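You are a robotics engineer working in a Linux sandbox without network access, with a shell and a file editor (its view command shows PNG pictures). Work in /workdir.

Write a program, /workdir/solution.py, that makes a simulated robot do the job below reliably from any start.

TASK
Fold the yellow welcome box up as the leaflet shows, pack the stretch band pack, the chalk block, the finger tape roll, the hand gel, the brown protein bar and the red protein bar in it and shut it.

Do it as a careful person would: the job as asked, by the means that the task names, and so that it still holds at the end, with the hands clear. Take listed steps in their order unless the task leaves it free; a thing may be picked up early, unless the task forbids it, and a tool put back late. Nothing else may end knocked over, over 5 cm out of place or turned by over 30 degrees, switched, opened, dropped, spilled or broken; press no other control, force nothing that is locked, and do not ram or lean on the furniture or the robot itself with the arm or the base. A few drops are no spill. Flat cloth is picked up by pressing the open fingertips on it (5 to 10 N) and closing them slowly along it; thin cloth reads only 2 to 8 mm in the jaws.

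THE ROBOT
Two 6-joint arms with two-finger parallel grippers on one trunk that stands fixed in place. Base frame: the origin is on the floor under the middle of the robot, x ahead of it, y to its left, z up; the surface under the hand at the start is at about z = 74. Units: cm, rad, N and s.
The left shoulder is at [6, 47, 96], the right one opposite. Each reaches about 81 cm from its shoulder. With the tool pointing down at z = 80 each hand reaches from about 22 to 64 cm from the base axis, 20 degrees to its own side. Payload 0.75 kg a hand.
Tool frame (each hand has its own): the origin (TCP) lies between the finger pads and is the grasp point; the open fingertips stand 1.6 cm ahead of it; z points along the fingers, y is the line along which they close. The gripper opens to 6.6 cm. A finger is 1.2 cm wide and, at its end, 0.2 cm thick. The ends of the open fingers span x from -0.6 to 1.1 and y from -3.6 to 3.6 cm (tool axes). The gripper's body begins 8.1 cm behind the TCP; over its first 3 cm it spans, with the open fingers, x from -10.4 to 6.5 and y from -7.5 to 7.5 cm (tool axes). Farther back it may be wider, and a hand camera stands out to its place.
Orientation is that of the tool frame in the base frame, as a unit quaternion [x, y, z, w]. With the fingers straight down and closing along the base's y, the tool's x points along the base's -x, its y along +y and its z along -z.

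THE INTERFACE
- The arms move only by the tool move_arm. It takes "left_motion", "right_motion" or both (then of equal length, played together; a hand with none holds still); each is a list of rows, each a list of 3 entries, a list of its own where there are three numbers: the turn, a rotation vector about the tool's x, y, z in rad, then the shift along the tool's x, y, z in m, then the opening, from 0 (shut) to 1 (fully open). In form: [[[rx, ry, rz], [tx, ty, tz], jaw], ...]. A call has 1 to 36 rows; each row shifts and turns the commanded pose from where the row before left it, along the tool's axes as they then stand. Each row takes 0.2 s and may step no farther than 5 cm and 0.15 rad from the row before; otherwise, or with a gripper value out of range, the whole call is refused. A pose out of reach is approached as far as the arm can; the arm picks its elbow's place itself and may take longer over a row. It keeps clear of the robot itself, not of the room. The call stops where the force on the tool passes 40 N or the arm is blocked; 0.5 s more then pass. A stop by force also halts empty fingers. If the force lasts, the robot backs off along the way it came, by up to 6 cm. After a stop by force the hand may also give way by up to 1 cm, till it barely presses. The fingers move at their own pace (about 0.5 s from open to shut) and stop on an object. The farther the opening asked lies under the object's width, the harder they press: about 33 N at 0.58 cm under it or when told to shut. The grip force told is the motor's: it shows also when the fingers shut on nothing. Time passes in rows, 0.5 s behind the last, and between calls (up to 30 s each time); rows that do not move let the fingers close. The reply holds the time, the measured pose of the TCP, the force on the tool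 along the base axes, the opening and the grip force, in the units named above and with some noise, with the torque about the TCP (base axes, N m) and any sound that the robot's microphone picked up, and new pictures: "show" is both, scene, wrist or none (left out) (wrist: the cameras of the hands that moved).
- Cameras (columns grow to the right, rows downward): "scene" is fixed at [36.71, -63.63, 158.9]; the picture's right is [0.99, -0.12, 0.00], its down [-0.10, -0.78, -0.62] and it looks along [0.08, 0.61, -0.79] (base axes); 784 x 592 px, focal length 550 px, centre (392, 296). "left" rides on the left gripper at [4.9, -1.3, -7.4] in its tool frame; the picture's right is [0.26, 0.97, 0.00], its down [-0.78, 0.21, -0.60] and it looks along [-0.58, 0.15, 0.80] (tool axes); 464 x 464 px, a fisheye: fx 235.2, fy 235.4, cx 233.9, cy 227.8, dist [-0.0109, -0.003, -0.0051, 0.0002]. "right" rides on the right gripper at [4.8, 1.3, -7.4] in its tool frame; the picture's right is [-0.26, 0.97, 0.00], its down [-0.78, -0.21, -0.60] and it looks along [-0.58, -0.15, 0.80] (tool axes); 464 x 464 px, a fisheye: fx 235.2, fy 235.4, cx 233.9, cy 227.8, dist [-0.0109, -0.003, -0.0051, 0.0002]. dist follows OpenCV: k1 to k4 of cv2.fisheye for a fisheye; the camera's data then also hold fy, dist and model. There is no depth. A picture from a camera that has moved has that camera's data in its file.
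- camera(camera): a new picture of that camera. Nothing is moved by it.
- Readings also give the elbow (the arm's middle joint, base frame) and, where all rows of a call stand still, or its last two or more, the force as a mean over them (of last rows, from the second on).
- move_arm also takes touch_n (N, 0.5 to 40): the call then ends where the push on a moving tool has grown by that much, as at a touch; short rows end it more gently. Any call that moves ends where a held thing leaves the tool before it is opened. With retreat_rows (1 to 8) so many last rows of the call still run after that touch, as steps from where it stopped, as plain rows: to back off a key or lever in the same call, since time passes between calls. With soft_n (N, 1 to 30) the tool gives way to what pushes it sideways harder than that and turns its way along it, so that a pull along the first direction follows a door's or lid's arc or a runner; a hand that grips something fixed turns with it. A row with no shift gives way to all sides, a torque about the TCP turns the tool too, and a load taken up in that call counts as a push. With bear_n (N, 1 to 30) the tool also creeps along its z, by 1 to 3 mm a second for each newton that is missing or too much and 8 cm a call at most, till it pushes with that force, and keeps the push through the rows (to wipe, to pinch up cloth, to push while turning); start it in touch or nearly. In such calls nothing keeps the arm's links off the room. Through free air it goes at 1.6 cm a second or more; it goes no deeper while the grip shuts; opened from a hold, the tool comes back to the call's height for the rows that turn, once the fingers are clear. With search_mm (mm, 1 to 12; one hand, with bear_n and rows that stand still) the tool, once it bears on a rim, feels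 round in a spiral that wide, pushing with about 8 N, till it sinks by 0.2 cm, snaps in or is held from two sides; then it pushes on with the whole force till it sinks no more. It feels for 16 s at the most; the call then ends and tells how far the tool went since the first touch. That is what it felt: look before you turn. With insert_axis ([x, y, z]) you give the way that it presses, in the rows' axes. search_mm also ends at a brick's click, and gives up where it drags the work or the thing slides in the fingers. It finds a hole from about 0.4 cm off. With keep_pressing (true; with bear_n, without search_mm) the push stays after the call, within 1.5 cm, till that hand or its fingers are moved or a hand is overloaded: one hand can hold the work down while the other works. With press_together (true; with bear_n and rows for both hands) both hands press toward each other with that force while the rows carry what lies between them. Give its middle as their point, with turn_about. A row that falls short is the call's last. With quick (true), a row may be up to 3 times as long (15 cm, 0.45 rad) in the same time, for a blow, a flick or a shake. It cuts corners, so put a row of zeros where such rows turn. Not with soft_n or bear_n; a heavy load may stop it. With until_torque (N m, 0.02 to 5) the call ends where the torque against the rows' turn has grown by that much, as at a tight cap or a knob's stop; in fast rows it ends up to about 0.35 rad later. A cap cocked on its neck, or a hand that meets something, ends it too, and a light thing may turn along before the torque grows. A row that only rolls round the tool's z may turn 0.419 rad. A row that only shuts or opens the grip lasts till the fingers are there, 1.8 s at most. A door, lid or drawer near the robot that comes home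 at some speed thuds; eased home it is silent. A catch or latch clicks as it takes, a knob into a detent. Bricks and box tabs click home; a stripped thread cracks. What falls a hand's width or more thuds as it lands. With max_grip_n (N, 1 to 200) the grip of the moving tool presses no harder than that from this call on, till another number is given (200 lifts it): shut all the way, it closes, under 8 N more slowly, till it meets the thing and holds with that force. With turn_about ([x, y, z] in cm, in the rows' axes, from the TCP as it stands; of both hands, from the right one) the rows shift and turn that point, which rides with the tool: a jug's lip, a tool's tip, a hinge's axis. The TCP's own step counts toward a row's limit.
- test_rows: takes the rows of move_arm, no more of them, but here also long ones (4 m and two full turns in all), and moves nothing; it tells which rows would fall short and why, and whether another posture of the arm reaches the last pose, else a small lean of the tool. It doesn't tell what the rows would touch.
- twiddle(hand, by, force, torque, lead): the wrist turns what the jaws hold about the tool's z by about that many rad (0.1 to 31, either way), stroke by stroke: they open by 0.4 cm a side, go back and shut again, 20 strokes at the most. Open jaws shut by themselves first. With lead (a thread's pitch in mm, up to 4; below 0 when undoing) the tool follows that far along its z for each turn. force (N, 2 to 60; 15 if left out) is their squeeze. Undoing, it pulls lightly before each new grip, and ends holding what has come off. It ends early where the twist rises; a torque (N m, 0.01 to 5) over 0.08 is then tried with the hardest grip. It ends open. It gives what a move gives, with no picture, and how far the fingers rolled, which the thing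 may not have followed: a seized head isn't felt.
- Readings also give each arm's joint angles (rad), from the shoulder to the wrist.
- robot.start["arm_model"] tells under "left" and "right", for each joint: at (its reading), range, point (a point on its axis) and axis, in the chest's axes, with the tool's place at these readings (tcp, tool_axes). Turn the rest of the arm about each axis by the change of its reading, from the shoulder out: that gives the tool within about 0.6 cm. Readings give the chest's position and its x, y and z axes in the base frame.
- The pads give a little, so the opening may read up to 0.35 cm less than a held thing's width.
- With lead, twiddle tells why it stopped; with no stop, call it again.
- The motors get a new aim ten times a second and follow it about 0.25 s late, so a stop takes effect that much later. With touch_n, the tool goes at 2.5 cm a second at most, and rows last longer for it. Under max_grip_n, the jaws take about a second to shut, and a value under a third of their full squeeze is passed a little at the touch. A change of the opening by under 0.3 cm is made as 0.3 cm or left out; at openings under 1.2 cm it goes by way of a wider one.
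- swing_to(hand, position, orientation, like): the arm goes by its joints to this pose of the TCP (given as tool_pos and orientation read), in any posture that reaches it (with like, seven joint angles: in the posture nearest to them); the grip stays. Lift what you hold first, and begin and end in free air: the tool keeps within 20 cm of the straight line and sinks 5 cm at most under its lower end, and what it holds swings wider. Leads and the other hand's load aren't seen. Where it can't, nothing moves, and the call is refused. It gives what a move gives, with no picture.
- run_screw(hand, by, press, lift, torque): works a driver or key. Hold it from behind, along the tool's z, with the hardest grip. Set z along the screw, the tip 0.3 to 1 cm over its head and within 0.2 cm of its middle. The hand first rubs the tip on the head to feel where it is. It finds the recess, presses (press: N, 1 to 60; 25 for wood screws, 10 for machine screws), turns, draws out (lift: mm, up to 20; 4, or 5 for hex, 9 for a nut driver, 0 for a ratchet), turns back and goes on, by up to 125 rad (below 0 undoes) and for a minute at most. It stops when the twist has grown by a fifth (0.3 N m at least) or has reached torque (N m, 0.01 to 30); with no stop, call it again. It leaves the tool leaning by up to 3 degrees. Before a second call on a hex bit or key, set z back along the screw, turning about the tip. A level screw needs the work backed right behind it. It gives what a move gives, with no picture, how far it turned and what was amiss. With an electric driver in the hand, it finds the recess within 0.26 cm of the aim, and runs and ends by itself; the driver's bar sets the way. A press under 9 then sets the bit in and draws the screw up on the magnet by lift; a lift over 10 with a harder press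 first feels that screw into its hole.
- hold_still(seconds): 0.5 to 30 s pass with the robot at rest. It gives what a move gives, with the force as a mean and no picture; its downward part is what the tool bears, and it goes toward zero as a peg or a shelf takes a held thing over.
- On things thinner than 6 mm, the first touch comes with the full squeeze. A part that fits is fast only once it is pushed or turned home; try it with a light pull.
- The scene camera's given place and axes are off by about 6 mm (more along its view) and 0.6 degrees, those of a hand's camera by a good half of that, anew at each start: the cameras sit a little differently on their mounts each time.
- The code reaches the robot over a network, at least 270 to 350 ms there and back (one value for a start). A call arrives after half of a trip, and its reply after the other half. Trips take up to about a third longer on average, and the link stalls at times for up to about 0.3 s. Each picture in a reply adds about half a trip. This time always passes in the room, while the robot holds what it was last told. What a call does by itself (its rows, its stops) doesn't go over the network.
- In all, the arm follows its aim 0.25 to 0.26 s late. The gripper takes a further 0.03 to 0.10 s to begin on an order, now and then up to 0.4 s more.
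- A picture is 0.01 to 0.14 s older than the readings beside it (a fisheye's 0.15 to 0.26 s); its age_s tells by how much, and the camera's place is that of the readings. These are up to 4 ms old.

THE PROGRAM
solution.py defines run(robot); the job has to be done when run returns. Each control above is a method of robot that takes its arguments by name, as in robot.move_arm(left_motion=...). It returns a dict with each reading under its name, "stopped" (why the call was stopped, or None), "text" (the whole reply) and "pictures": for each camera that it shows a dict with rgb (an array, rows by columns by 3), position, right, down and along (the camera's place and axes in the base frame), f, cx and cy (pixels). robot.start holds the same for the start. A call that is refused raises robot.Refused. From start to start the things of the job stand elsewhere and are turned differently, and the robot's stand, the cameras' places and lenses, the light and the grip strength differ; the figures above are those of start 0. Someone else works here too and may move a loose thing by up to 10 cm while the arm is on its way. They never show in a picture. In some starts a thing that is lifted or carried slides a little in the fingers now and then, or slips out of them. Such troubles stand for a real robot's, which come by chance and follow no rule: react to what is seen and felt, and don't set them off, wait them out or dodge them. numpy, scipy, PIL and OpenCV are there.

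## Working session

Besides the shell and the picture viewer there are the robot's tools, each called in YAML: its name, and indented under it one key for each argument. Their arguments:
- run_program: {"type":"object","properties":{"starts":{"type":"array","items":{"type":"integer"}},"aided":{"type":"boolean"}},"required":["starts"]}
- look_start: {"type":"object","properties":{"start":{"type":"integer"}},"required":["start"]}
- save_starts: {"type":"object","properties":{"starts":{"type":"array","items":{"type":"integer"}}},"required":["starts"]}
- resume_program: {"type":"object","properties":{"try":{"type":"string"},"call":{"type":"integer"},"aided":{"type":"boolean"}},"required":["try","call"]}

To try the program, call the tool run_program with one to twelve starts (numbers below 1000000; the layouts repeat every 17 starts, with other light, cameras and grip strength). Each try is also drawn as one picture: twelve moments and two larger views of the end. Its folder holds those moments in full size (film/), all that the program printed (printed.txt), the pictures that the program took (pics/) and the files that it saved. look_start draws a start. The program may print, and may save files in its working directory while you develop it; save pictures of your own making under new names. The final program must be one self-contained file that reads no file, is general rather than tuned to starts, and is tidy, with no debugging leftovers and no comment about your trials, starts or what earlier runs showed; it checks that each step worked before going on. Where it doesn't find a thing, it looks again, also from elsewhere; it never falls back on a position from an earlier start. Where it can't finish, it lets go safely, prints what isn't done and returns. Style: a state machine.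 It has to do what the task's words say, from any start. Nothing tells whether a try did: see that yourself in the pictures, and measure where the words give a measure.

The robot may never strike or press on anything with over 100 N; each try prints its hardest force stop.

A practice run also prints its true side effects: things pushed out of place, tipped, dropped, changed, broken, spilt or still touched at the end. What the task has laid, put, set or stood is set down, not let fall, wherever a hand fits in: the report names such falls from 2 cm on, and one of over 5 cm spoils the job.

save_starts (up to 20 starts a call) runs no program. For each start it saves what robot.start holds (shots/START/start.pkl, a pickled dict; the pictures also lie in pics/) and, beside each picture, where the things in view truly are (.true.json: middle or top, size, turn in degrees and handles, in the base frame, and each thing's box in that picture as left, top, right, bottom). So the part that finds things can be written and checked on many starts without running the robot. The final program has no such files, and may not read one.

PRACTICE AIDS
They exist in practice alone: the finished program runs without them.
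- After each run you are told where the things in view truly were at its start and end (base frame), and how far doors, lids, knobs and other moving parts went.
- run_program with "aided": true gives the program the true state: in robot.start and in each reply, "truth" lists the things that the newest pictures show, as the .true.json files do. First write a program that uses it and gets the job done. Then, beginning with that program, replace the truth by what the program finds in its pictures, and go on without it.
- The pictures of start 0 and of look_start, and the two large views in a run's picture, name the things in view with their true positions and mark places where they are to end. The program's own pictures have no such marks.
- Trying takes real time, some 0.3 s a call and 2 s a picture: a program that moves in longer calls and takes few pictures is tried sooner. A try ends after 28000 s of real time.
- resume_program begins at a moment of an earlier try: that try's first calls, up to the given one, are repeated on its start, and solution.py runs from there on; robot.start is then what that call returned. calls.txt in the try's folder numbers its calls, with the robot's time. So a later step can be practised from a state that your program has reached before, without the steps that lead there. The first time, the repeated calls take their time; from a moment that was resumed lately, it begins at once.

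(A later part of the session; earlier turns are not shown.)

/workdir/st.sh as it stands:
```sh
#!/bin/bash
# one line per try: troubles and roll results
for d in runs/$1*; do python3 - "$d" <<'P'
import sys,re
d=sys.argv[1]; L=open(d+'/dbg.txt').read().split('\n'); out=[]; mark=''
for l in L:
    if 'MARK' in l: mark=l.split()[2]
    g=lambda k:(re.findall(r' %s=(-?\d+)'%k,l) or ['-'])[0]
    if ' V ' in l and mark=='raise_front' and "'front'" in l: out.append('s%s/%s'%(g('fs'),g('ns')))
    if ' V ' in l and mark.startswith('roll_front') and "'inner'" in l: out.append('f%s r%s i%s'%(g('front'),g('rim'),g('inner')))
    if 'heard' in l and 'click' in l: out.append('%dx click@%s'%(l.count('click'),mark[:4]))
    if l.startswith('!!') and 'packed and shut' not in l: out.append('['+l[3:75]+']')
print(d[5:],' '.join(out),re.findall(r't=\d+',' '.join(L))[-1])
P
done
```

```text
truly, at the start (base frame, cm): yellow welcome box middle [39.9, -2.0, 74.1], turned -169.0 degrees; stretch band pack middle [46.4, 34.9, 75.0], turned 7.0 degrees; yellow welcome box inside top [39.9, -2.2, 74.3], turned -169.0 degrees; chalk block middle [46.8, 24.5, 75.1], turned -88.0 degrees; finger tape roll middle [58.7, 34.5, 75.2], turned -88.0 degrees; hand gel middle [55.7, 25.5, 75.0], turned -17.0 degrees; brown protein bar middle [34.8, 27.7, 74.9], turned 4.0 degrees; red protein bar middle [33.5, 34.1, 74.9], turned 2.0 degrees; yellow welcome box right side middle [26.7, -4.5, 74.1], turned to 0.0 degrees (shut 90.0, open 0.0); yellow welcome box right front ear middle [24.6, 6.5, 74.1], turned to -0.0 degrees (shut 90.0, open 0.0); medium green plate middle [56.5, 44.9, 79.6], turned 0.0 degrees; star collar middle [45.5, 46.0, 74.9], turned -56.0 degrees; small yellow plate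 middle [56.5, 40.5, 78.6], turned 0.0 degrees; large red plate middle [56.5, 49.3, 80.3], turned 0.0 degrees; dumbbell bar middle [36.5, 52.0, 76.1], turned 89.0 degrees; yellow welcome box front wall middle [37.7, 9.2, 74.1], turned to -0.0 degrees (shut 90.0, open 0.0)
truly, at the end (base frame, cm): yellow welcome box inside top [41.1, 4.3, 74.3], turned -180.0 degrees; yellow welcome box wall top middle [41.1, 12.8, 79.7], turned to 84.2 degrees (shut 90.0, open 0.0); yellow welcome box front wall middle [41.1, 13.2, 76.9], turned to 89.5 degrees (shut 90.0, open 0.0); dumbbell bar middle [36.5, 52.0, 76.1], turned 89.0 degrees; yellow welcome box inner wall middle [41.1, 12.5, 77.0], turned to 95.0 degrees (shut 90.0, open 0.0); yellow welcome box lid flap middle [41.1, 12.0, 76.7], turned to 85.5 degrees (shut 90.0, open 0.0); small yellow plate middle [56.5, 40.5, 78.6], turned 0.0 degrees; medium green plate middle [56.5, 44.9, 79.6], turned 0.0 degrees; large red plate middle [56.5, 49.3, 80.3], turned 0.0 degrees; yellow welcome box right side middle [30.4, 4.5, 76.9], turned to 89.9 degrees (shut 90.0, open 0.0); yellow welcome box right lid wing middle [30.9, 4.0, 77.2], turned to 92.0 degrees (shut 90.0, open 0.0); yellow welcome box lid middle [41.1, 3.8, 79.3], turned to 94.4 degrees (shut 90.0, open 0.0); yellow welcome box back wall middle [41.1, -4.3, 76.9], turned to 87.9 degrees (shut 90.0, open 0.0); star collar middle [45.5, 57.0, 74.9], turned -90.0 degrees; large red plate middle [56.5, 53.7, 80.3], turned 0.0 degrees; yellow welcome box left side middle [51.7, 4.5, 76.9], turned to 89.6 degrees (shut 90.0, open 0.0)
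truly, parts that move: yellow welcome box right side turns from 90 (shut) to 0 (open) degrees: 0 at the start, 0 to 153.9 on the way, 89.9 at the end; yellow welcome box right front ear turns from 90 (shut) to 0 (open) degrees: -0 at the start, -55.4 to 150.1 on the way, 89.6 at the end; yellow welcome box front wall turns from 90 (shut) to 0 (open) degrees: -0 at the start, -0.1 to 90.4 on the way, 89.5 at the end; yellow welcome box right lid wing turns from 90 (shut) to 0 (open) degrees: 0 at the start, 0 to 156.1 on the way, 92 at the end; yellow welcome box lid flap turns from 90 (shut) to 0 (open) degrees: 0 at the start, 0 to 118.5 on the way, 85.5 at the end; yellow welcome box lid turns from 90 (shut) to 0 (open) degrees: 0 at the start, -0.9 to 94.4 on the way, 94.4 at the end; yellow welcome box right back ear turns from 90 (shut) to 0 (open) degrees: 0 at the start, -55.4 to 149 on the way, 89.5 at the end; yellow welcome box back wall turns from 90 (shut) to 0 (open) degrees: -0 at the start, -0.3 to 90.5 on the way, 87.9 at the end
#418 pack: the red protein bar is not to be seen
#466 The box is folded, packed and shut.

start 166: the program ran to its end; ended at 1193 s after 513 calls; force stops 0; side effects: none; picture: runs/110_start166/film.png
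truly, at the start (base frame, cm): yellow welcome box middle [40.7, -0.6, 74.1], turned -170.0 degrees; stretch band pack middle [47.5, 32.7, 75.0], turned -12.0 degrees; yellow welcome box inside top [40.7, -0.8, 74.3], turned -170.0 degrees; chalk block middle [47.0, 25.0, 75.1], turned -93.0 degrees; finger tape roll middle [56.8, 32.7, 75.2], turned -96.0 degrees; hand gel middle [59.8, 21.4, 75.0], turned -12.0 degrees; brown protein bar middle [33.4, 25.0, 74.9], turned 11.0 degrees; red protein bar middle [33.7, 34.6, 74.9], turned 9.0 degrees; yellow welcome box right side middle [27.4, -2.9, 74.1], turned to 0.0 degrees (shut 90.0, open 0.0); star collar middle [45.5, 46.0, 74.9], turned -56.0 degrees; dumbbell bar middle [36.5, 52.0, 76.1], turned 89.0 degrees; yellow welcome box right front ear middle [25.5, 8.2, 74.1], turned to -0.0 degrees (shut 90.0, open 0.0); small yellow plate middle [56.5, 40.5, 78.6], turned 0.0 degrees; medium green plate middle [56.5, 44.9, 79.6], turned 0.0 degrees; yellow welcome box right back ear middle [29.4, -14.0, 74.1], turned to 0.0 degrees (shut 90.0, open 0.0); large red plate middle [56.5, 49.3, 80.3], turned 0.0 degrees
truly, at the end (base frame, cm): yellow welcome box inside top [41.2, 3.6, 74.3], turned -180.0 degrees; yellow welcome box wall top middle [41.2, 12.1, 79.7], turned to 84.4 degrees (shut 90.0, open 0.0); yellow welcome box front wall middle [41.2, 12.4, 76.9], turned to 89.5 degrees (shut 90.0, open 0.0); star collar middle [45.5, 46.0, 74.9], turned -56.0 degrees; yellow welcome box inner wall middle [41.2, 11.7, 77.0], turned to 94.8 degrees (shut 90.0, open 0.0); dumbbell bar middle [36.5, 52.0, 76.1], turned 89.0 degrees; yellow welcome box lid flap middle [41.2, 11.2, 76.8], turned to 85.7 degrees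 (shut 90.0, open 0.0); small yellow plate middle [56.5, 40.5, 78.6], turned 0.0 degrees; medium green plate middle [56.5, 44.9, 79.6], turned 0.0 degrees; large red plate middle [56.5, 49.3, 80.3], turned 0.0 degrees; yellow welcome box right side middle [30.5, 3.7, 76.9], turned to 89.7 degrees (shut 90.0, open 0.0); yellow welcome box lid middle [41.2, 3.0, 79.4], turned to 94.1 degrees (shut 90.0, open 0.0); yellow welcome box right lid wing middle [31.0, 3.3, 77.2], turned to 90.0 degrees (shut 90.0, open 0.0); yellow welcome box back wall middle [41.2, -5.0, 76.9], turned to 87.8 degrees (shut 90.0, open 0.0); star collar middle [45.5, 57.0, 74.9], turned -90.0 degrees; large red plate middle [56.5, 53.7, 80.3], turned 0.0 degrees
truly, parts that move: yellow welcome box right side turns from 90 (shut) to 0 (open) degrees: 0 at the start, 0 to 150.6 on the way, 89.7 at the end; yellow welcome box right front ear turns from 90 (shut) to 0 (open) degrees: -0 at the start, -43.3 to 149.9 on the way, 89.6 at the end; yellow welcome box right back ear turns from 90 (shut) to 0 (open) degrees: 0 at the start, -43.3 to 148.6 on the way, 89.5 at the end; yellow welcome box right lid wing turns from 90 (shut) to 0 (open) degrees: 0 at the start, 0 to 153 on the way, 90 at the end; yellow welcome box lid flap turns from 90 (shut) to 0 (open) degrees: 0 at the start, 0 to 119.1 on the way, 85.7 at the end; yellow welcome box lid turns from 90 (shut) to 0 (open) degrees: 0 at the start, -0.3 to 94.1 on the way, 94.1 at the end; yellow welcome box back wall turns from 90 (shut) to 0 (open) degrees: -0 at the start, -0.1 to 90.5 on the way, 87.8 at the end; yellow welcome box front wall turns from 90 (shut) to 0 (open) degrees: -0 at the start, -0.1 to 90 on the way, 89.5 at the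 end
#413 STOP stopped in row 5 (left hand): the held thing left the tool; the commanded pose is now the measured one
#413 pack: an arm was stopped
#436 STOP stopped in row 6 (left hand): the held thing left the tool; the commanded pose is now the measured one
#436 pack: an arm was stopped
#459 STOP stopped in row 8 (left hand): the held thing left the tool; the commanded pose is now the measured one
#459 pack: an arm was stopped
#513 The box is folded, packed and shut.

start 167: the program ran to its end; ended at 1122 s after 460 calls; force stops 0; side effects: none; picture: runs/110_start167/film.png
truly, at the start (base frame, cm): yellow welcome box middle [44.4, -2.9, 74.1], turned -168.0 degrees; stretch band pack middle [45.8, 32.7, 75.0], turned -11.0 degrees; yellow welcome box inside top [44.4, -3.0, 74.3], turned -168.0 degrees; chalk block middle [45.2, 23.0, 75.1], turned -72.0 degrees; finger tape roll middle [58.2, 30.2, 75.2], turned -73.0 degrees; hand gel middle [61.4, 20.6, 75.0], turned -16.0 degrees; brown protein bar middle [33.4, 24.6, 74.9], turned 20.0 degrees; red protein bar middle [33.3, 34.0, 74.9], turned 11.0 degrees; dumbbell bar middle [36.5, 52.0, 76.1], turned 89.0 degrees; yellow welcome box right side middle [31.2, -5.7, 74.1], turned to 0.0 degrees (shut 90.0, open 0.0); star collar middle [45.5, 46.0, 74.9], turned -56.0 degrees; yellow welcome box right front ear middle [28.9, 5.4, 74.1], turned to -0.0 degrees (shut 90.0, open 0.0); medium green plate middle [56.5, 44.9, 79.6], turned 0.0 degrees; small yellow plate middle [56.5, 40.5, 78.6], turned 0.0 degrees; large red plate middle [56.5, 49.3, 80.3], turned 0.0 degrees; yellow welcome box right back ear middle [33.6, -16.7, 74.1], turned to 0.0 degrees (shut 90.0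, open 0.0)
truly, at the end (base frame, cm): yellow welcome box inside top [40.7, 4.2, 74.3], turned -180.0 degrees; yellow welcome box wall top middle [40.7, 12.7, 79.7], turned to 84.2 degrees (shut 90.0, open 0.0); yellow welcome box front wall middle [40.6, 13.1, 76.9], turned to 89.5 degrees (shut 90.0, open 0.0); star collar middle [45.5, 46.0, 74.9], turned -56.0 degrees; dumbbell bar middle [36.5, 52.0, 76.1], turned 89.0 degrees; yellow welcome box inner wall middle [40.7, 12.3, 77.0], turned to 95.0 degrees (shut 90.0, open 0.0); yellow welcome box lid flap middle [40.7, 11.9, 76.7], turned to 85.4 degrees (shut 90.0, open 0.0); small yellow plate middle [56.5, 40.5, 78.6], turned 0.0 degrees; medium green plate middle [56.5, 44.9, 79.6], turned 0.0 degrees; large red plate middle [56.5, 49.3, 80.3], turned 0.0 degrees; yellow welcome box right side middle [30.0, 4.3, 76.9], turned to 89.8 degrees (shut 90.0, open 0.0); yellow welcome box right lid wing middle [30.6, 3.9, 77.2], turned to 92.8 degrees (shut 90.0, open 0.0); yellow welcome box lid middle [40.7, 3.7, 79.3], turned to 94.4 degrees (shut 90.0, open 0.0); yellow welcome box back wall middle [40.7, -4.4, 76.9], turned to 87.9 degrees (shut 90.0, open 0.0); star collar middle [45.5, 57.0, 74.9], turned -90.0 degrees; large red plate middle [56.5, 53.7, 80.3], turned 0.0 degrees
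truly, parts that move: yellow welcome box right side turns from 90 (shut) to 0 (open) degrees: 0 at the start, 0 to 153.6 on the way, 89.8 at the end; yellow welcome box right front ear turns from 90 (shut) to 0 (open) degrees: -0 at the start, -54.3 to 149.6 on the way, 89.6 at the end; yellow welcome box right back ear turns from 90 (shut) to 0 (open) degrees: 0 at the start, -54.3 to 149.4 on the way, 89.5 at the end; yellow welcome box right lid wing turns from 90 (shut) to 0 (open) degrees: 0 at the start, 0 to 156.7 on the way, 92.8 at the end; yellow welcome box lid turns from 90 (shut) to 0 (open) degrees: 0 at the start, -0.2 to 94.4 on the way, 94.4 at the end; yellow welcome box lid flap turns from 90 (shut) to 0 (open) degrees: 0 at the start, 0 to 113.7 on the way, 85.4 at the end; yellow welcome box back wall turns from 90 (shut) to 0 (open) degrees: -0 at the start, -0.1 to 90.4 on the way, 87.9 at the end; yellow welcome box front wall turns from 90 (shut) to 0 (open) degrees: -0 at the start, -0.1 to 90.4 on the way, 89.5 at the end
#190 STOP stopped in row 4 (left hand): the held thing left the tool; the commanded pose is now the measured one
#460 The box is folded, packed and shut.
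```

```bash
cd /workdir && ./st.sh 110
```

```text
110_start155 [#134 turn_ears: the jaws miss the far front ear] s92/- f90 r76 i102 2x click@lock t=1127
110_start156 s90/- f90 r79 i100 2x click@lock t=1128
110_start157 s-/90 2x click@roll f90 r80 i99 [#359 STOP stopped in row 5 (left hand): the held thing left the tool; th] [#359 pack: an arm was stopped] t=1114
110_start158 s88/89 f90 r78 i101 2x click@lock t=1095
110_start160 s91/89 2x click@roll f90 r80 i99 [#349 pack: the chalk block has moved] t=1140
110_start161 s91/- f90 r79 i100 2x click@lock t=1053
110_start162 s90/- 2x click@roll f90 r80 i99 [#323 pack: the chalk block has moved] t=1075
110_start163 s92/- f90 r76 i103 2x click@lock [#328 STOP stopped in row 6 (left hand): the held thing left the tool; th] [#328 pack: an arm was stopped] t=1168
110_start164 s88/88 2x click@roll f90 r80 i100 t=1026
110_start165 s88/- f90 r78 i101 2x click@lock [#418 pack: the red protein bar is not to be seen] t=1110
110_start166 s89/- f90 r77 i102 2x click@lock [#413 STOP stopped in row 5 (left hand): the held thing left the tool; th] [#413 pack: an arm was stopped] [#436 STOP stopped in row 6 (left hand): the held thing left the tool; th] [#436 pack: an arm was stopped] [#459 STOP stopped in row 8 (left hand): the held thing left the tool; th] [#459 pack: an arm was stopped] t=1184
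110_start167 s88/90 [#190 STOP stopped in row 4 (left hand): the held thing left the tool; th] f90 r77 i102 2x click@lock t=1114
```

```bash
cd /workdir && cat mk.sh && wc -l dev/*.py && cat dev/job.py
```

```text
#!/bin/bash
# usage: mk.sh [python lines for the debug build]
cd /workdir/dev; cat motion.py box.py sight.py plan.py things.py hands.py packer.py job.py dbg.py > ../solution.py; printf '%s\n' "$@" >> ../solution.py; python3 -m py_compile ../solution.py; date
    73 dev/base0.py
   127 dev/box.py
   146 dev/dbg.py
    27 dev/e1.py
    35 dev/e10.py
    29 dev/e11.py
    20 dev/e12.py
    11 dev/e2.py
    24 dev/e3.py
     7 dev/e4.py
    11 dev/e5.py
    17 dev/e6.py
    12 dev/e7.py
    13 dev/e8.py
    20 dev/e9.py
   581 dev/hands.py
   207 dev/hands_old1.py
   580 dev/hands_old10.py
   273 dev/hands_old2.py
   321 dev/hands_old3.py
   390 dev/hands_old4.py
   490 dev/hands_old5.py
   524 dev/hands_old6.py
   556 dev/hands_old7.py
   562 dev/hands_old8.py
   580 dev/hands_old9.py
   208 dev/job.py
    24 dev/kin0.py
   285 dev/motion.py
    72 dev/p1.py
   200 dev/packer.py
   129 dev/packer_old1.py
   186 dev/packer_old2.py
   189 dev/packer_old3.py
   171 dev/plan.py
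    70 dev/prim0.py
   237 dev/sight.py
   233 dev/sight_old1.py
   101 dev/things.py
    71 dev/things_old1.py
    72 dev/things_old2.py
    96 dev/things_old3.py
    26 dev/x1.py
    19 dev/x2.py
    20 dev/x3.py
     3 dev/x4.py
    19 dev/x5.py
     2 dev/x6.py
  8069 total


SIDES_PLACE, FRONT_PLACE, PACKING_PLACE = (42.5, -5, -18), (40.3, -4.8, 11), (41, 3.5, 0)
FAR_WING_PLACE, NEAR_WING_PLACE = (42, 7, -3), (43.5, 7.6, 3.5)
EAR_ORDER = ('far back ear', 'near back ear', 'far front ear', 'near front ear')
TRIES, SETBACKS = 5, 25


class Job:
    """The state machine: each state does one step, checks it, and gives the state that follows."""

    def __init__(self, robot):
        self.robot = robot
        self.hands = Packer(robot)
        self.left, self.right = self.hands.left, self.hands.right
        self.state = self.find_blank
        self.peaks = {'far side': 153, 'near side': 153, 'front': 100, 'tuck': 112, 'far wing': 155, 'near wing': 156}
        self.calibrated = self.locked = False
        self.unsure = None

    @property
    def folds(self):
        return self.hands.box.folds

    def run(self):
        in_a_row = in_all = 0
        while self.state:
            try:
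                if in_a_row:
                    self.recover()
                self.state, in_a_row = self.state(), 0
            except (Setback, self.robot.Refused, ValueError, cv2.error) as trouble:
                in_a_row, in_all = in_a_row + 1, in_all + 1
                print(f'{self.state.__name__}: {trouble}')
                if in_a_row >= TRIES or in_all == SETBACKS:
                    self.state = None if self.state == self.give_up else self.give_up
                    in_a_row = TRIES - 2

    def let_go(self):
        hands = self.hands
        if hands.set_down:
            hands.rig.go(self.left, Pose(jaw=0.0), rest=3)
            hands.put_down(self.left)
        for arm in sorted(hands.rig.arms, key=lambda arm: arm is hands.holder):
            if arm.jaw < 1 and arm.opening > 0.1:
                hands.rig.go(arm, Pose(jaw=3.0), rest=2, max_grip_n=200)
            hands.lift(arm)

    def recover(self):
        """Get both hands clear and look afresh."""
        self.let_go()
        self.hands.overviews.clear()
        self.hands.placed = None
        if self.calibrated and self.state != self.give_up:
            self.hands.survey(*(self.unsure or (self.left, 0, 2)))

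    def find_blank(self):
        hands = self.hands
        view = View(self.robot.camera(camera='scene')['pictures']['scene'])
        found = search_box(view, flat_box(40, -8, 0), 27, 180)
        box, agreement, _ = fit_outline(view, found, (2, 2, 0.3, 0.01, 0.01, 0.15), (12, 9, 7, 5, 4, 4))
        if agreement < 0.45:
            hands.park(self.left)
            hands.park(self.right)
            raise Setback('the blank is not to be seen')
        hands.box = flat_box(*box.p[:2], box.yaw)
        return self.calibrate

    def calibrate(self):
        try:
            self.hands.calibrate()
        except Setback:
            self.find_blank()
            raise
        self.calibrated = True
        return self.crease_sides

    def crease(self, arm, name, alongs, panel, wanted, seen_from, **how):
        """Fold a flap and see that it stays folded far enough; if not, the next try takes it farther."""
        self.unsure = (arm, *seen_from, [name])
        self.hands.fold_flap(arm, name, alongs, panel, self.peaks[name], **how)
        self.hands.survey(*self.unsure)
        if self.folds[name] < wanted:
            self.peaks[name] += min((wanted + 3 - self.folds[name]) * 1.3, 8) * (self.folds[name] > wanted - 25)
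            raise Setback(f'the {name} springs back too far')
        self.unsure = None

    def crease_sides(self):
        for name, arm, u in (('far side', self.right, 4), ('near side', self.left, -4)):
            if self.folds[name] < 79:
                self.hands.place(SIDES_PLACE)
                self.crease(arm, name, [3, 5, 0], 'base', 79, (u, 0), press=6, dwell=10)
                return self.crease_sides
        return self.turn_ears

    def turn_ears(self):
        for name in EAR_ORDER:
            if self.folds[name] < 80:
                arm = self.right if 'back' in name else self.left
                self.hands.place(FRONT_PLACE)
                self.unsure = (arm, 0, 0, [name])
                self.hands.turn_ear(arm, name, 150)
                self.hands.locate(self.hands.view(arm), [name])
                if self.folds[name] < 80:
                    raise Setback(f'the {name} is not turned in')
                self.unsure = None
                return self.turn_ears
        return self.raise_front

    def raise_front(self):
        self.hands.place(FRONT_PLACE)
        self.crease(self.left, 'front', [0, 2, -2], 'base', 25, (0, 8), slant=20)
        return self.roll_front

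    def roll_front(self):
        if self.folds['front'] < 25:
            return self.raise_front
        if self.folds['front'] < 80:
            self.unsure = (self.left, 0, 6, ['front'], [dict(self.folds), ROLLED_UP, SPRUNG_OPEN, HALF_ROLLED])
            if not self.hands.lies_near(FRONT_PLACE, 3.5):
                self.hands.place(FRONT_PLACE)
            self.hands.roll_front(self.left)
            self.hands.survey(*self.unsure)
            if self.folds['front'] < 80:
                raise Setback('the front wall springs open again')
        return self.lock_front

    def lock_front(self):
        """The tabs click home in their slots; till they have, the rim is pressed and the wall squeezed."""
        hands = self.hands
        if self.folds['front'] < 80:
            return self.roll_front
        hands.note_folds(ROLLED_UP)
        for step in (hands.press_rim, hands.clamp_again, hands.press_rim):
            if hands.rig.clicks < 2:
                step(self.left)
        if hands.rig.clicks < 2:
            raise Setback('the front wall is not locked')
        self.locked, self.unsure = True, None
        return self.crease_lid_flaps

    def crease_lid_flaps(self):
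        for name, alongs, wanted, seen_from, hold, dwell in (('tuck', [3, 5, 1], 55, (0, -26), 32, 3),
                                                             ('far wing', [-1.8, 0], 88, (3, -22), 28, 10),
                                                             ('near wing', [1.8, 0], 88, (-3, -22), 28, 10)):
            if self.folds[name] < wanted:
                self.hands.place(NEAR_WING_PLACE if name == 'near wing' else FAR_WING_PLACE)
                self.crease(self.right, name, alongs, 'lid', wanted, seen_from, hold=hold, dwell=dwell)
                return self.crease_lid_flaps
        return self.raise_back

    def raise_back(self):
        hands = self.hands
        if self.folds['back'] < 12:
            hands.place(PACKING_PLACE)
        self.unsure = (self.left, 0, 0, ['back'])
        hands.raise_back(self.right)
        hands.park(self.right)
        hands.survey(*self.unsure)
        if self.folds['back'] < 25:
            raise Setback('the back wall does not stay up')
        self.unsure = None
        return self.pack

    def pack(self):
        hands = self.hands
        for thing in THINGS:
            if thing not in hands.packed:
                lying, views = hands.seek(self.left, thing)
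                if hands.make_room(self.left, thing, lying, PACKING_PLACE):
                    lying, views = hands.seek(self.left, thing)
                hands.carry(self.left, thing, lying, views)
                if not hands.is_packed(self.left, thing):
                    raise Setback(f'the {thing.name} does not lie at its place in the box')
                hands.packed.append(thing)
                return self.pack
        return self.shut_lid

    def shut_lid(self):
        hands = self.hands
        self.unsure = (self.left, 0, 3, ['back', 'lid', 'back', 'lid'])
        if self.folds['lid'] < 5:
            hands.survey(self.left, 0, 2, ['back'])
        if self.folds['back'] + self.folds['lid'] < 160:
            hands.place(PACKING_PLACE)
            hands.tuck_lid_in(self.left, self.right)
        down = hands.press_lid(self.left)
        hands.rig.wait(5)
        hands.survey(*self.unsure)
        if not down or self.folds['back'] + self.folds['lid'] < 175:
            raise Setback('the lid does not stay shut')
        return self.finish

    def finish(self):
        self.hands.park(self.left)
        self.hands.park(self.right)
        print('The box is folded, packed and shut.')

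    def give_up(self):
        missing = [thing.name for thing in THINGS if thing not in self.hands.packed]
        print('Not done:', '; '.join(['the box is not folded up'] * (not self.locked)
                                     + [f'the {name} is not packed' for name in missing] + ['the lid is not shut']))
        self.hands.park(self.left)
        self.hands.park(self.right)


def run(robot):
    Job(robot).run()
```

```bash
cd /workdir && cat dev/motion.py dev/box.py
```

```text
from collections import namedtuple
from functools import cached_property
from itertools import combinations, product
from types import MappingProxyType

import numpy as np
import cv2
from scipy.optimize import least_squares
from scipy.spatial.transform import Rotation

UP = np.array([0.0, 0.0, 1.0])
TABLE = 74.0
FULL_OPENING = 6.6


class Setback(Exception):
    """A step did not go as planned and may be tried again."""


def unit(v):
    v = np.asarray(v, float)
    return v / max(np.linalg.norm(v), 1e-12)


def level(v):
    return unit([v[0], v[1], 0.0])


def apart(a, b):
    return np.linalg.norm((a - b)[:2])


def rot(v):
    return cv2.Rodrigues(np.asarray(v, float))[0]


def rotvec(R):
    return Rotation.from_matrix(R).as_rotvec()


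def spin(axis, degrees):
    return rot(unit(axis) * np.radians(degrees))


def leaning(toward, degrees):
    """Direction that points down, leant by so many degrees toward a level direction."""
    a = np.radians(degrees)
    return level(toward) * np.sin(a) - UP * np.cos(a)


def tool_axes(z, x=None, y=None):
    """Tool orientation with the fingers along z and its x (or y) axis as near as may be to the one given."""
    z = unit(z)
    if x is None:
        x = np.cross(y, z)
    x = unit(x - z * np.dot(x, z))
    return np.stack([x, np.cross(z, x), z], 1)


Pose = namedtuple('Pose', 'R p jaw load', defaults=(None, None, None, np.zeros(6)))


def lowest_corner(R, y=0.0):
    """The lowest point of a fingertip's end, in the tool's axes."""
    return np.array([0.42 - 0.52 * np.clip(R[2, 0] / 0.1, -1, 1), y, 1.6])


def touching(R, point, jaw=0.0, finger=0, force=(0, 0, 0)):
    """The pose in which a fingertip (-1, 1, or 0 for both) lies at a point and pushes with a force."""
    reach = R @ lowest_corner(R, finger * jaw / 2)
    return Pose(R, point - reach, jaw, np.r_[force, np.cross(reach, force)])


def raised(pose, height):
    return Pose(pose.R, pose.p + UP * height, pose.jaw)


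class Kinematics:
    JOINTS = [0, 1, 3, 4, 5, 6]
    WEIGHT = np.array([1, 1, 1, 20, 20, 20.0])

    def __init__(self, model, chest):
        j = self.JOINTS
        self.q0 = np.array(model['at'])[j]
        self.limits = np.array(model['range'])[j]
        self.points = np.array(model['point'])[j] + chest
        self.axes = np.array([unit(a) for a in np.array(model['axis'])[j]])
        self.p0 = np.array(model['tcp']) + chest
        self.R0 = Rotation.from_matrix(np.array(model['tool_axes']).T).as_matrix()
        self.shoulder = self.points[1]

    def chain(self, q):
        R, t, axes, points = np.eye(3), np.zeros(3), [], []
        for a, c, dq in zip(self.axes, self.points, q - self.q0):
            axes.append(R @ a)
            points.append(R @ c + t)
            r = rot(a * dq)
            t = R @ (c - r @ c) + t
            R = R @ r
        return R @ self.R0, R @ self.p0 + t, np.array(axes), np.array(points)

    def forward(self, q):
        return self.chain(q)[:2]

    def jacobian(self, q):
        _, p, axes, points = self.chain(q)
        return np.vstack([np.cross(axes, p - points).T, axes.T])

    def inverse(self, R, p, q):
        """Joint angles near q for a tool pose, and how far they miss it."""
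        q = np.array(q, float)
        for _ in range(40):
            R1, p1, axes, points = self.chain(q)
            e = np.r_[p - p1, cv2.Rodrigues(R @ R1.T)[0].ravel()] * self.WEIGHT
            if np.linalg.norm(e) < 2e-3:
                break
            J = np.vstack([np.cross(axes, p1 - points).T, axes.T]) * self.WEIGHT[:, None]
            d = np.linalg.solve(J.T @ J + 0.1 * np.eye(6), J.T @ e)
            q = np.clip(q + d * min(1.0, 0.4 / np.abs(d).max()), self.limits[:, 0], self.limits[:, 1])
        return q, float(np.linalg.norm(e))

    def solve(self, R, p):
        """Joint angles for a tool pose in the usual posture, elbow up and wrist bent down."""
        x, y, _ = p - R[:, 2] * 20 - self.shoulder
        return self.inverse(R, p, [np.arctan2(y, x) * self.axes[0, 2], 0.6, 1.0, 0.0, 1.3, 0.0])


class Arm:
    """One arm. Rows are planned in joint space, so that sag and friction lag can be made up for."""
    FRICTION = np.array([5.4, 12.5, 6.8, 2.5, 1.5, 4.0]) / 1000
    SAG = np.array([0.0, 22.0, 9.0, 0.0, 0.0, 0.0]) / 1000
    STIFFNESS = np.array([70, 285, 165, 40, 60, 15.0]) * 100

    def __init__(self, name, reading):
        self.name = name
        self.kin = Kinematics(reading['arm_model'][name], np.array(reading['chest position']))
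        self.offset = np.zeros(6)
        self.camera_shift, self.camera_turn, self.table_tint = np.zeros(3), np.eye(3), None
        self.read(reading)
        self.jaw = self.opening
        self.load = np.zeros(6)
        self.sense = np.zeros(6)
        self.bias = np.zeros(6)
        self.q = self.q_now
        self.aim = self.command = (self.R, self.p)
        self.lost = True

    def read(self, reading):
        n = self.name
        self.told = Rotation.from_quat(reading[n + '_orientation']).as_matrix(), np.array(reading[n + '_tool_pos'], float)
        self.opening = reading[n + '_opening']
        self.force = np.array(reading.get(n + '_mean force', reading[n + '_wrist_force']), float)
        joints = np.array(reading[n + '_joint angles'])[Kinematics.JOINTS]
        self.q_now = self.kin.inverse(*self.told, joints)[0] + self.offset
        self.R, self.p = self.kin.forward(self.q_now)

    @property
    def held_up(self):
        """How far the tool is above where it was sent."""
        return self.p[2] - self.aim[1][2]

    def view(self, picture):
        """A picture of this arm's camera, put where the camera truly is."""
        view = View(picture)
        R, p = self.told
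        view.eye = self.p + self.R @ ((view.eye - p) @ R + self.camera_shift)
        view.R = self.R @ self.camera_turn @ R.T @ view.R
        return view

    def give(self, q, load):
        return self.kin.jacobian(q).T @ load / self.STIFFNESS

    def lead(self, q, p):
        """What has to be added to joint angles q for the arm to come to rest at them, bearing its load."""
        weight = np.ones(6)
        weight[1] = np.linalg.norm((p - self.kin.shoulder)[:2]) / 55
        return weight * (self.FRICTION * self.sense - self.SAG) + self.give(q, self.load) + self.bias - self.offset

    def rebase(self):
        """Take the pose that is read as the one aimed at, with the command left as it is."""
        q_command = self.kin.inverse(*self.command, self.q_now)[0]
        self.bias += q_command - self.q_now - self.lead(self.q_now, self.p)
        self.q, self.aim = self.q_now, (self.R, self.p)

    def relieve(self, most):
        """From the next row on, press with no more than so many newtons where the tool now touches."""
        excess = max(np.linalg.norm(self.force) - most, 0)
        self.bias += self.give(self.q, np.r_[unit(self.force) * excess, 0, 0, 0])

    def rows(self, way, step, turn):
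        """Rows that lead through poses; what a pose leaves open stays as it is."""
        out = []
        for R1, p1, jaw1, load1 in way:
            (R0, p0), jaw0, load0 = self.aim, self.jaw, self.load
            R1 = R0 if R1 is None else R1
            p1 = p0 if p1 is None else np.asarray(p1, float)
            jaw1 = jaw0 if jaw1 is None else jaw1
            w = rotvec(R0.T @ R1)
            n = 1 + int(max(np.linalg.norm(p1 - p0) / step, np.linalg.norm(w) / turn, np.linalg.norm((load1 - load0)[:3]) / 6))
            for t in np.arange(1, n + 1) / n:
                R, p = R0 @ rot(w * t), p0 + (p1 - p0) * t
                q = self.kin.inverse(R, p, self.q)[0]
                self.sense = np.clip(self.sense + (q - self.q) / 0.002, -1, 1)
                self.bias = self.bias * np.exp(-np.linalg.norm(p - self.aim[1]) / 10)
                self.q, self.aim = q, (R, p)
                self.jaw, self.load = jaw0 + (jaw1 - jaw0) * t, load0 + (load1 - load0) * t
                out += self.rows_to(*self.kin.forward(q + self.lead(q, p)))
        return out

    def rows_to(self, R, p):
        Rc, pc = self.command
        w = rotvec(Rc.T @ R)
        n = int(max(np.linalg.norm(p - pc) / 4.9, np.linalg.norm(w) / 0.145)) + 1
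        out = []
        for k in range(n):
            shift = (Rc @ rot(w * k / n)).T @ (p - pc) / n / 100
            out.append([(w / n).tolist(), shift.tolist(), float(np.clip(self.jaw / FULL_OPENING, 0, 1))])
        self.command = (R, p)
        return out


class Rig:
    """Both arms behind one robot interface."""

    def __init__(self, robot):
        self.robot = robot
        self.reply = robot.start
        self.left, self.right = Arm('left', robot.start), Arm('right', robot.start)
        self.arms = (self.left, self.right)
        self.clicks = 0

    def take(self, reply):
        self.reply = reply
        self.clicks += str(reply.get('heard')).count('click')
        for arm in self.arms:
            arm.read(reply)
        return reply

    def swing(self, arm, R, p, q=None):
        """Go to a pose by the joints; after this the commanded pose is known exactly."""
        q = arm.kin.inverse(R, p, arm.q_now if q is None else q)[0] - arm.offset
        R, p = arm.kin.forward(q)
        self.take(self.robot.swing_to(hand=arm.name, position=[float(c) for c in p],
                                      orientation=Rotation.from_matrix(R).as_quat().tolist(),
                                      like=np.insert(q, 2, 0.0).tolist()))
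        arm.command, arm.lost = (R, p), False
        arm.sense = np.sign(q + arm.offset - arm.q)
        arm.rebase()

    def move(self, ways, step=3.5, turn=0.12, rest=0, show=None, **options):
        """Run {arm: waypoints} together. Returns False if the robot stopped the motion."""
        plans = {arm: arm.rows(way, step, turn) for arm, way in ways.items()}
        length = max(len(rows) for rows in plans.values()) + rest
        for arm, rows in plans.items():
            rows += [[[0, 0, 0], [0, 0, 0], rows[-1][2]]] * (length - len(rows))
        for first in range(0, length, 36):
            call = {arm.name + '_motion': rows[first:first + 36] for arm, rows in plans.items()}
            if show and first + 36 >= length:
                call['show'] = show
            reply = self.take(self.robot.move_arm(**call, **options))
            if reply['stopped'] or 'out of reach' in reply['text']:
                for arm in self.arms if 'force' in str(reply['stopped']) else plans:
                    arm.command, arm.lost, arm.load = arm.told, True, np.zeros(6)
                    arm.rebase()
                return False
        return True

    def go(self, arm, *way, **options):
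        return self.move({arm: way}, **options)

    def settle(self, arm, tolerance=0.12, tries=2):
        """Work off what is left of the position error, in free air."""
        R, p = arm.aim
        for _ in range(tries):
            if np.linalg.norm(arm.p - p) < tolerance:
                break
            arm.rebase()
            self.go(arm, Pose(R, p))

    def wait(self, seconds):
        self.take(self.robot.hold_still(seconds=seconds))

    def picture(self, arm):
        self.go(arm, Pose(load=arm.load), show='wrist')
        return self.reply['pictures'][arm.name]


CARD = 0.3
U, V = np.array([1.0, 0.0, 0.0]), np.array([0.0, 1.0, 0.0])


class Panel:
    """A convex piece of the blank, in the flat blank's axes; its hinge runs through pivot, and it lies toward out."""

    def __init__(self, parent, pivot, out, outline):
        self.parent = parent
        self.pivot = np.array([*pivot, CARD / 2])
        self.out = np.array([*out, 0.0])
        self.axis = np.cross(self.out, UP)
        outline = np.array(outline, float)
        self.outline = outline if cv2.contourArea(outline.astype(np.float32), True) > 0 else outline[::-1]
        along = np.roll(self.outline, -1, 0) - self.outline
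        self.normals = along[:, ::-1] * [1, -1] / np.linalg.norm(along, axis=1)[:, None]
        self.offsets = (self.normals * self.outline).sum(1)
        self.width = ((self.outline - pivot) @ np.array(out)).max()

    def covers(self, uv):
        return (uv @ self.normals.T <= self.offsets).all(-1)


def lay_out_blank():
    def strip(half, v0, v1, taper=0.0):
        return [(-half, v0), (half, v0), (half - taper, v1), (taper - half, v1)]

    panels = {'base': Panel(None, (0, 0), (0, 1), strip(10.65, -8.65, 8.65)),
              'front': Panel('base', (0, 8.65), (0, 1), strip(10.8, 8.65, 14.15)),
              'rim': Panel('front', (0, 14.15), (0, 1), strip(10.3, 14.15, 14.81)),
              'inner': Panel('rim', (0, 14.81), (0, 1), strip(10.3, 14.81, 20.15)),
              'back': Panel('base', (0, -8.65), (0, -1), strip(10.8, -8.65, -14.16)),
              'lid': Panel('back', (0, -14.16), (0, -1), strip(10.21, -14.16, -30.48)),
              'tuck': Panel('lid', (0, -30.48), (0, -1), strip(9.7, -30.48, -35.1, 1.0))}
    for side, s in (('near', -1), ('far', 1)):
        flip = np.array([s, 1])
        panels[side + ' side'] = Panel('base', (s * 10.65, 0), (s, 0),
                                       np.array([(10.65, -8.31), (16.15, -8.31), (16.15, 8.31), (10.65, 8.31)]) * flip)
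        panels[side + ' wing'] = Panel('lid', (s * 10.21, -22.3), (s, 0), np.array(
            [(10.21, -14.7), (12.05, -15.4), (13.1, -16.6), (14.05, -18.15), (14.88, -20.2), (14.88, -27.9), (10.21, -29.9)]) * flip)
        panels[side + ' tab'] = Panel('inner', (s * 6.0, 20.15), (0, 1),
                                      np.array([(4.2, 20.15), (7.7, 20.15), (7.5, 20.45), (4.4, 20.45)]) * flip)
        for end, t in (('front', 1), ('back', -1)):
            panels[f'{side} {end} ear'] = Panel(side + ' side', (s * 13.4, t * 8.31), (0, t), np.array(
                [(11.0, 8.31), (16.0, 8.31), (16.0, 12.1), (15.12, 14.3), (11.0, 14.3)]) * [s, t])
    return panels


PANELS = lay_out_blank()


def carried_by(name):
    return [name] + [n for key, panel in PANELS.items() if panel.parent == name for n in carried_by(key)]


def sample_edges(spacing=0.5):
    """Points along every panel's outline: {name: (points, outward normals, whether the edge is a crease)}."""
    samples = {}
    for name, panel in PANELS.items():
        points, normals = [], []
        for a, b, normal in zip(panel.outline, np.roll(panel.outline, -1, 0), panel.normals):
            n = int(np.linalg.norm(b - a) / spacing)
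            points += [a + (b - a) * (k + 0.5) / n for k in range(n)]
            normals += [normal] * n
        points, normals = np.array(points), np.array(normals)
        joined = [other for key, other in PANELS.items() if key == panel.parent or other.parent == name]
        crease = np.any([other.covers(points + normals * 0.02) for other in joined], 0)
        samples[name] = (np.c_[points, np.full(len(points), CARD / 2)], np.c_[normals, np.zeros(len(points))], crease)
    return samples


EDGES = sample_edges()
EDGE_OWNERS = np.array([name for name, (points, _, _) in EDGES.items() for _ in points])


class Box:
    """The box's pose (origin under the middle of its floor, v toward its front) and its folds in degrees."""

    def __init__(self, R, p, folds=None):
        self.R, self.p = np.array(R, float), np.array(p, float)
        self.folds = MappingProxyType({name: 0.0 for name in PANELS} if folds is None else dict(folds))

    def __call__(self, u, v=None, z=0.0):
        return self.p + self.R @ (u if v is None else np.array([u, v, z], float))

    def folded(self, folds):
        return Box(self.R, self.p, {**self.folds, **folds})

    def around(self):
        """The box a little to each side of its place."""
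        return [Box(self.R, self(u, v), self.folds) for u, v in ((0, 3), (0, -3), (3, 0), (-3, 0))]

    @property
    def yaw(self):
        return np.degrees(np.arctan2(self.R[1, 0], self.R[0, 0]))

    @cached_property
    def frames(self):
        """For each panel the turn and shift that take it from the flat blank to where it is."""
        frames = {}
        for name, panel in PANELS.items():
            R, t = frames.get(panel.parent, (self.R, self.p))
            r = spin(panel.axis, self.folds[name])
            frames[name] = (R @ r, R @ (panel.pivot - r @ panel.pivot) + t)
        return frames

    @cached_property
    def heights(self):
        return {name: (PANELS[name].outline @ R[2, :2]).max() + t[2] for name, (R, t) in self.frames.items()}

    @property
    def top(self):
        """The height that a hand has to pass over; a raised lid is gone round instead."""
        lid = carried_by('back') if self.folds['back'] > 35 and self.folds['lid'] < 45 else ()
        return max(height for name, height in self.heights.items() if name not in lid)

    def depth(self, eye, rays):
        """How far along each ray the first panel lies."""
        nearest = np.full(len(rays), np.inf)
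        for name, (R, t) in self.frames.items():
            start, way = (eye - t) @ R, rays @ R
            far = (CARD / 2 - start[2]) / np.where(np.abs(way[:, 2]) < 1e-6, 1e-6, way[:, 2])
            hit = (far > 0) & PANELS[name].covers(start[:2] + way[:, :2] * far[:, None])
            nearest = np.where(hit, np.minimum(nearest, far), nearest)
        return nearest
```

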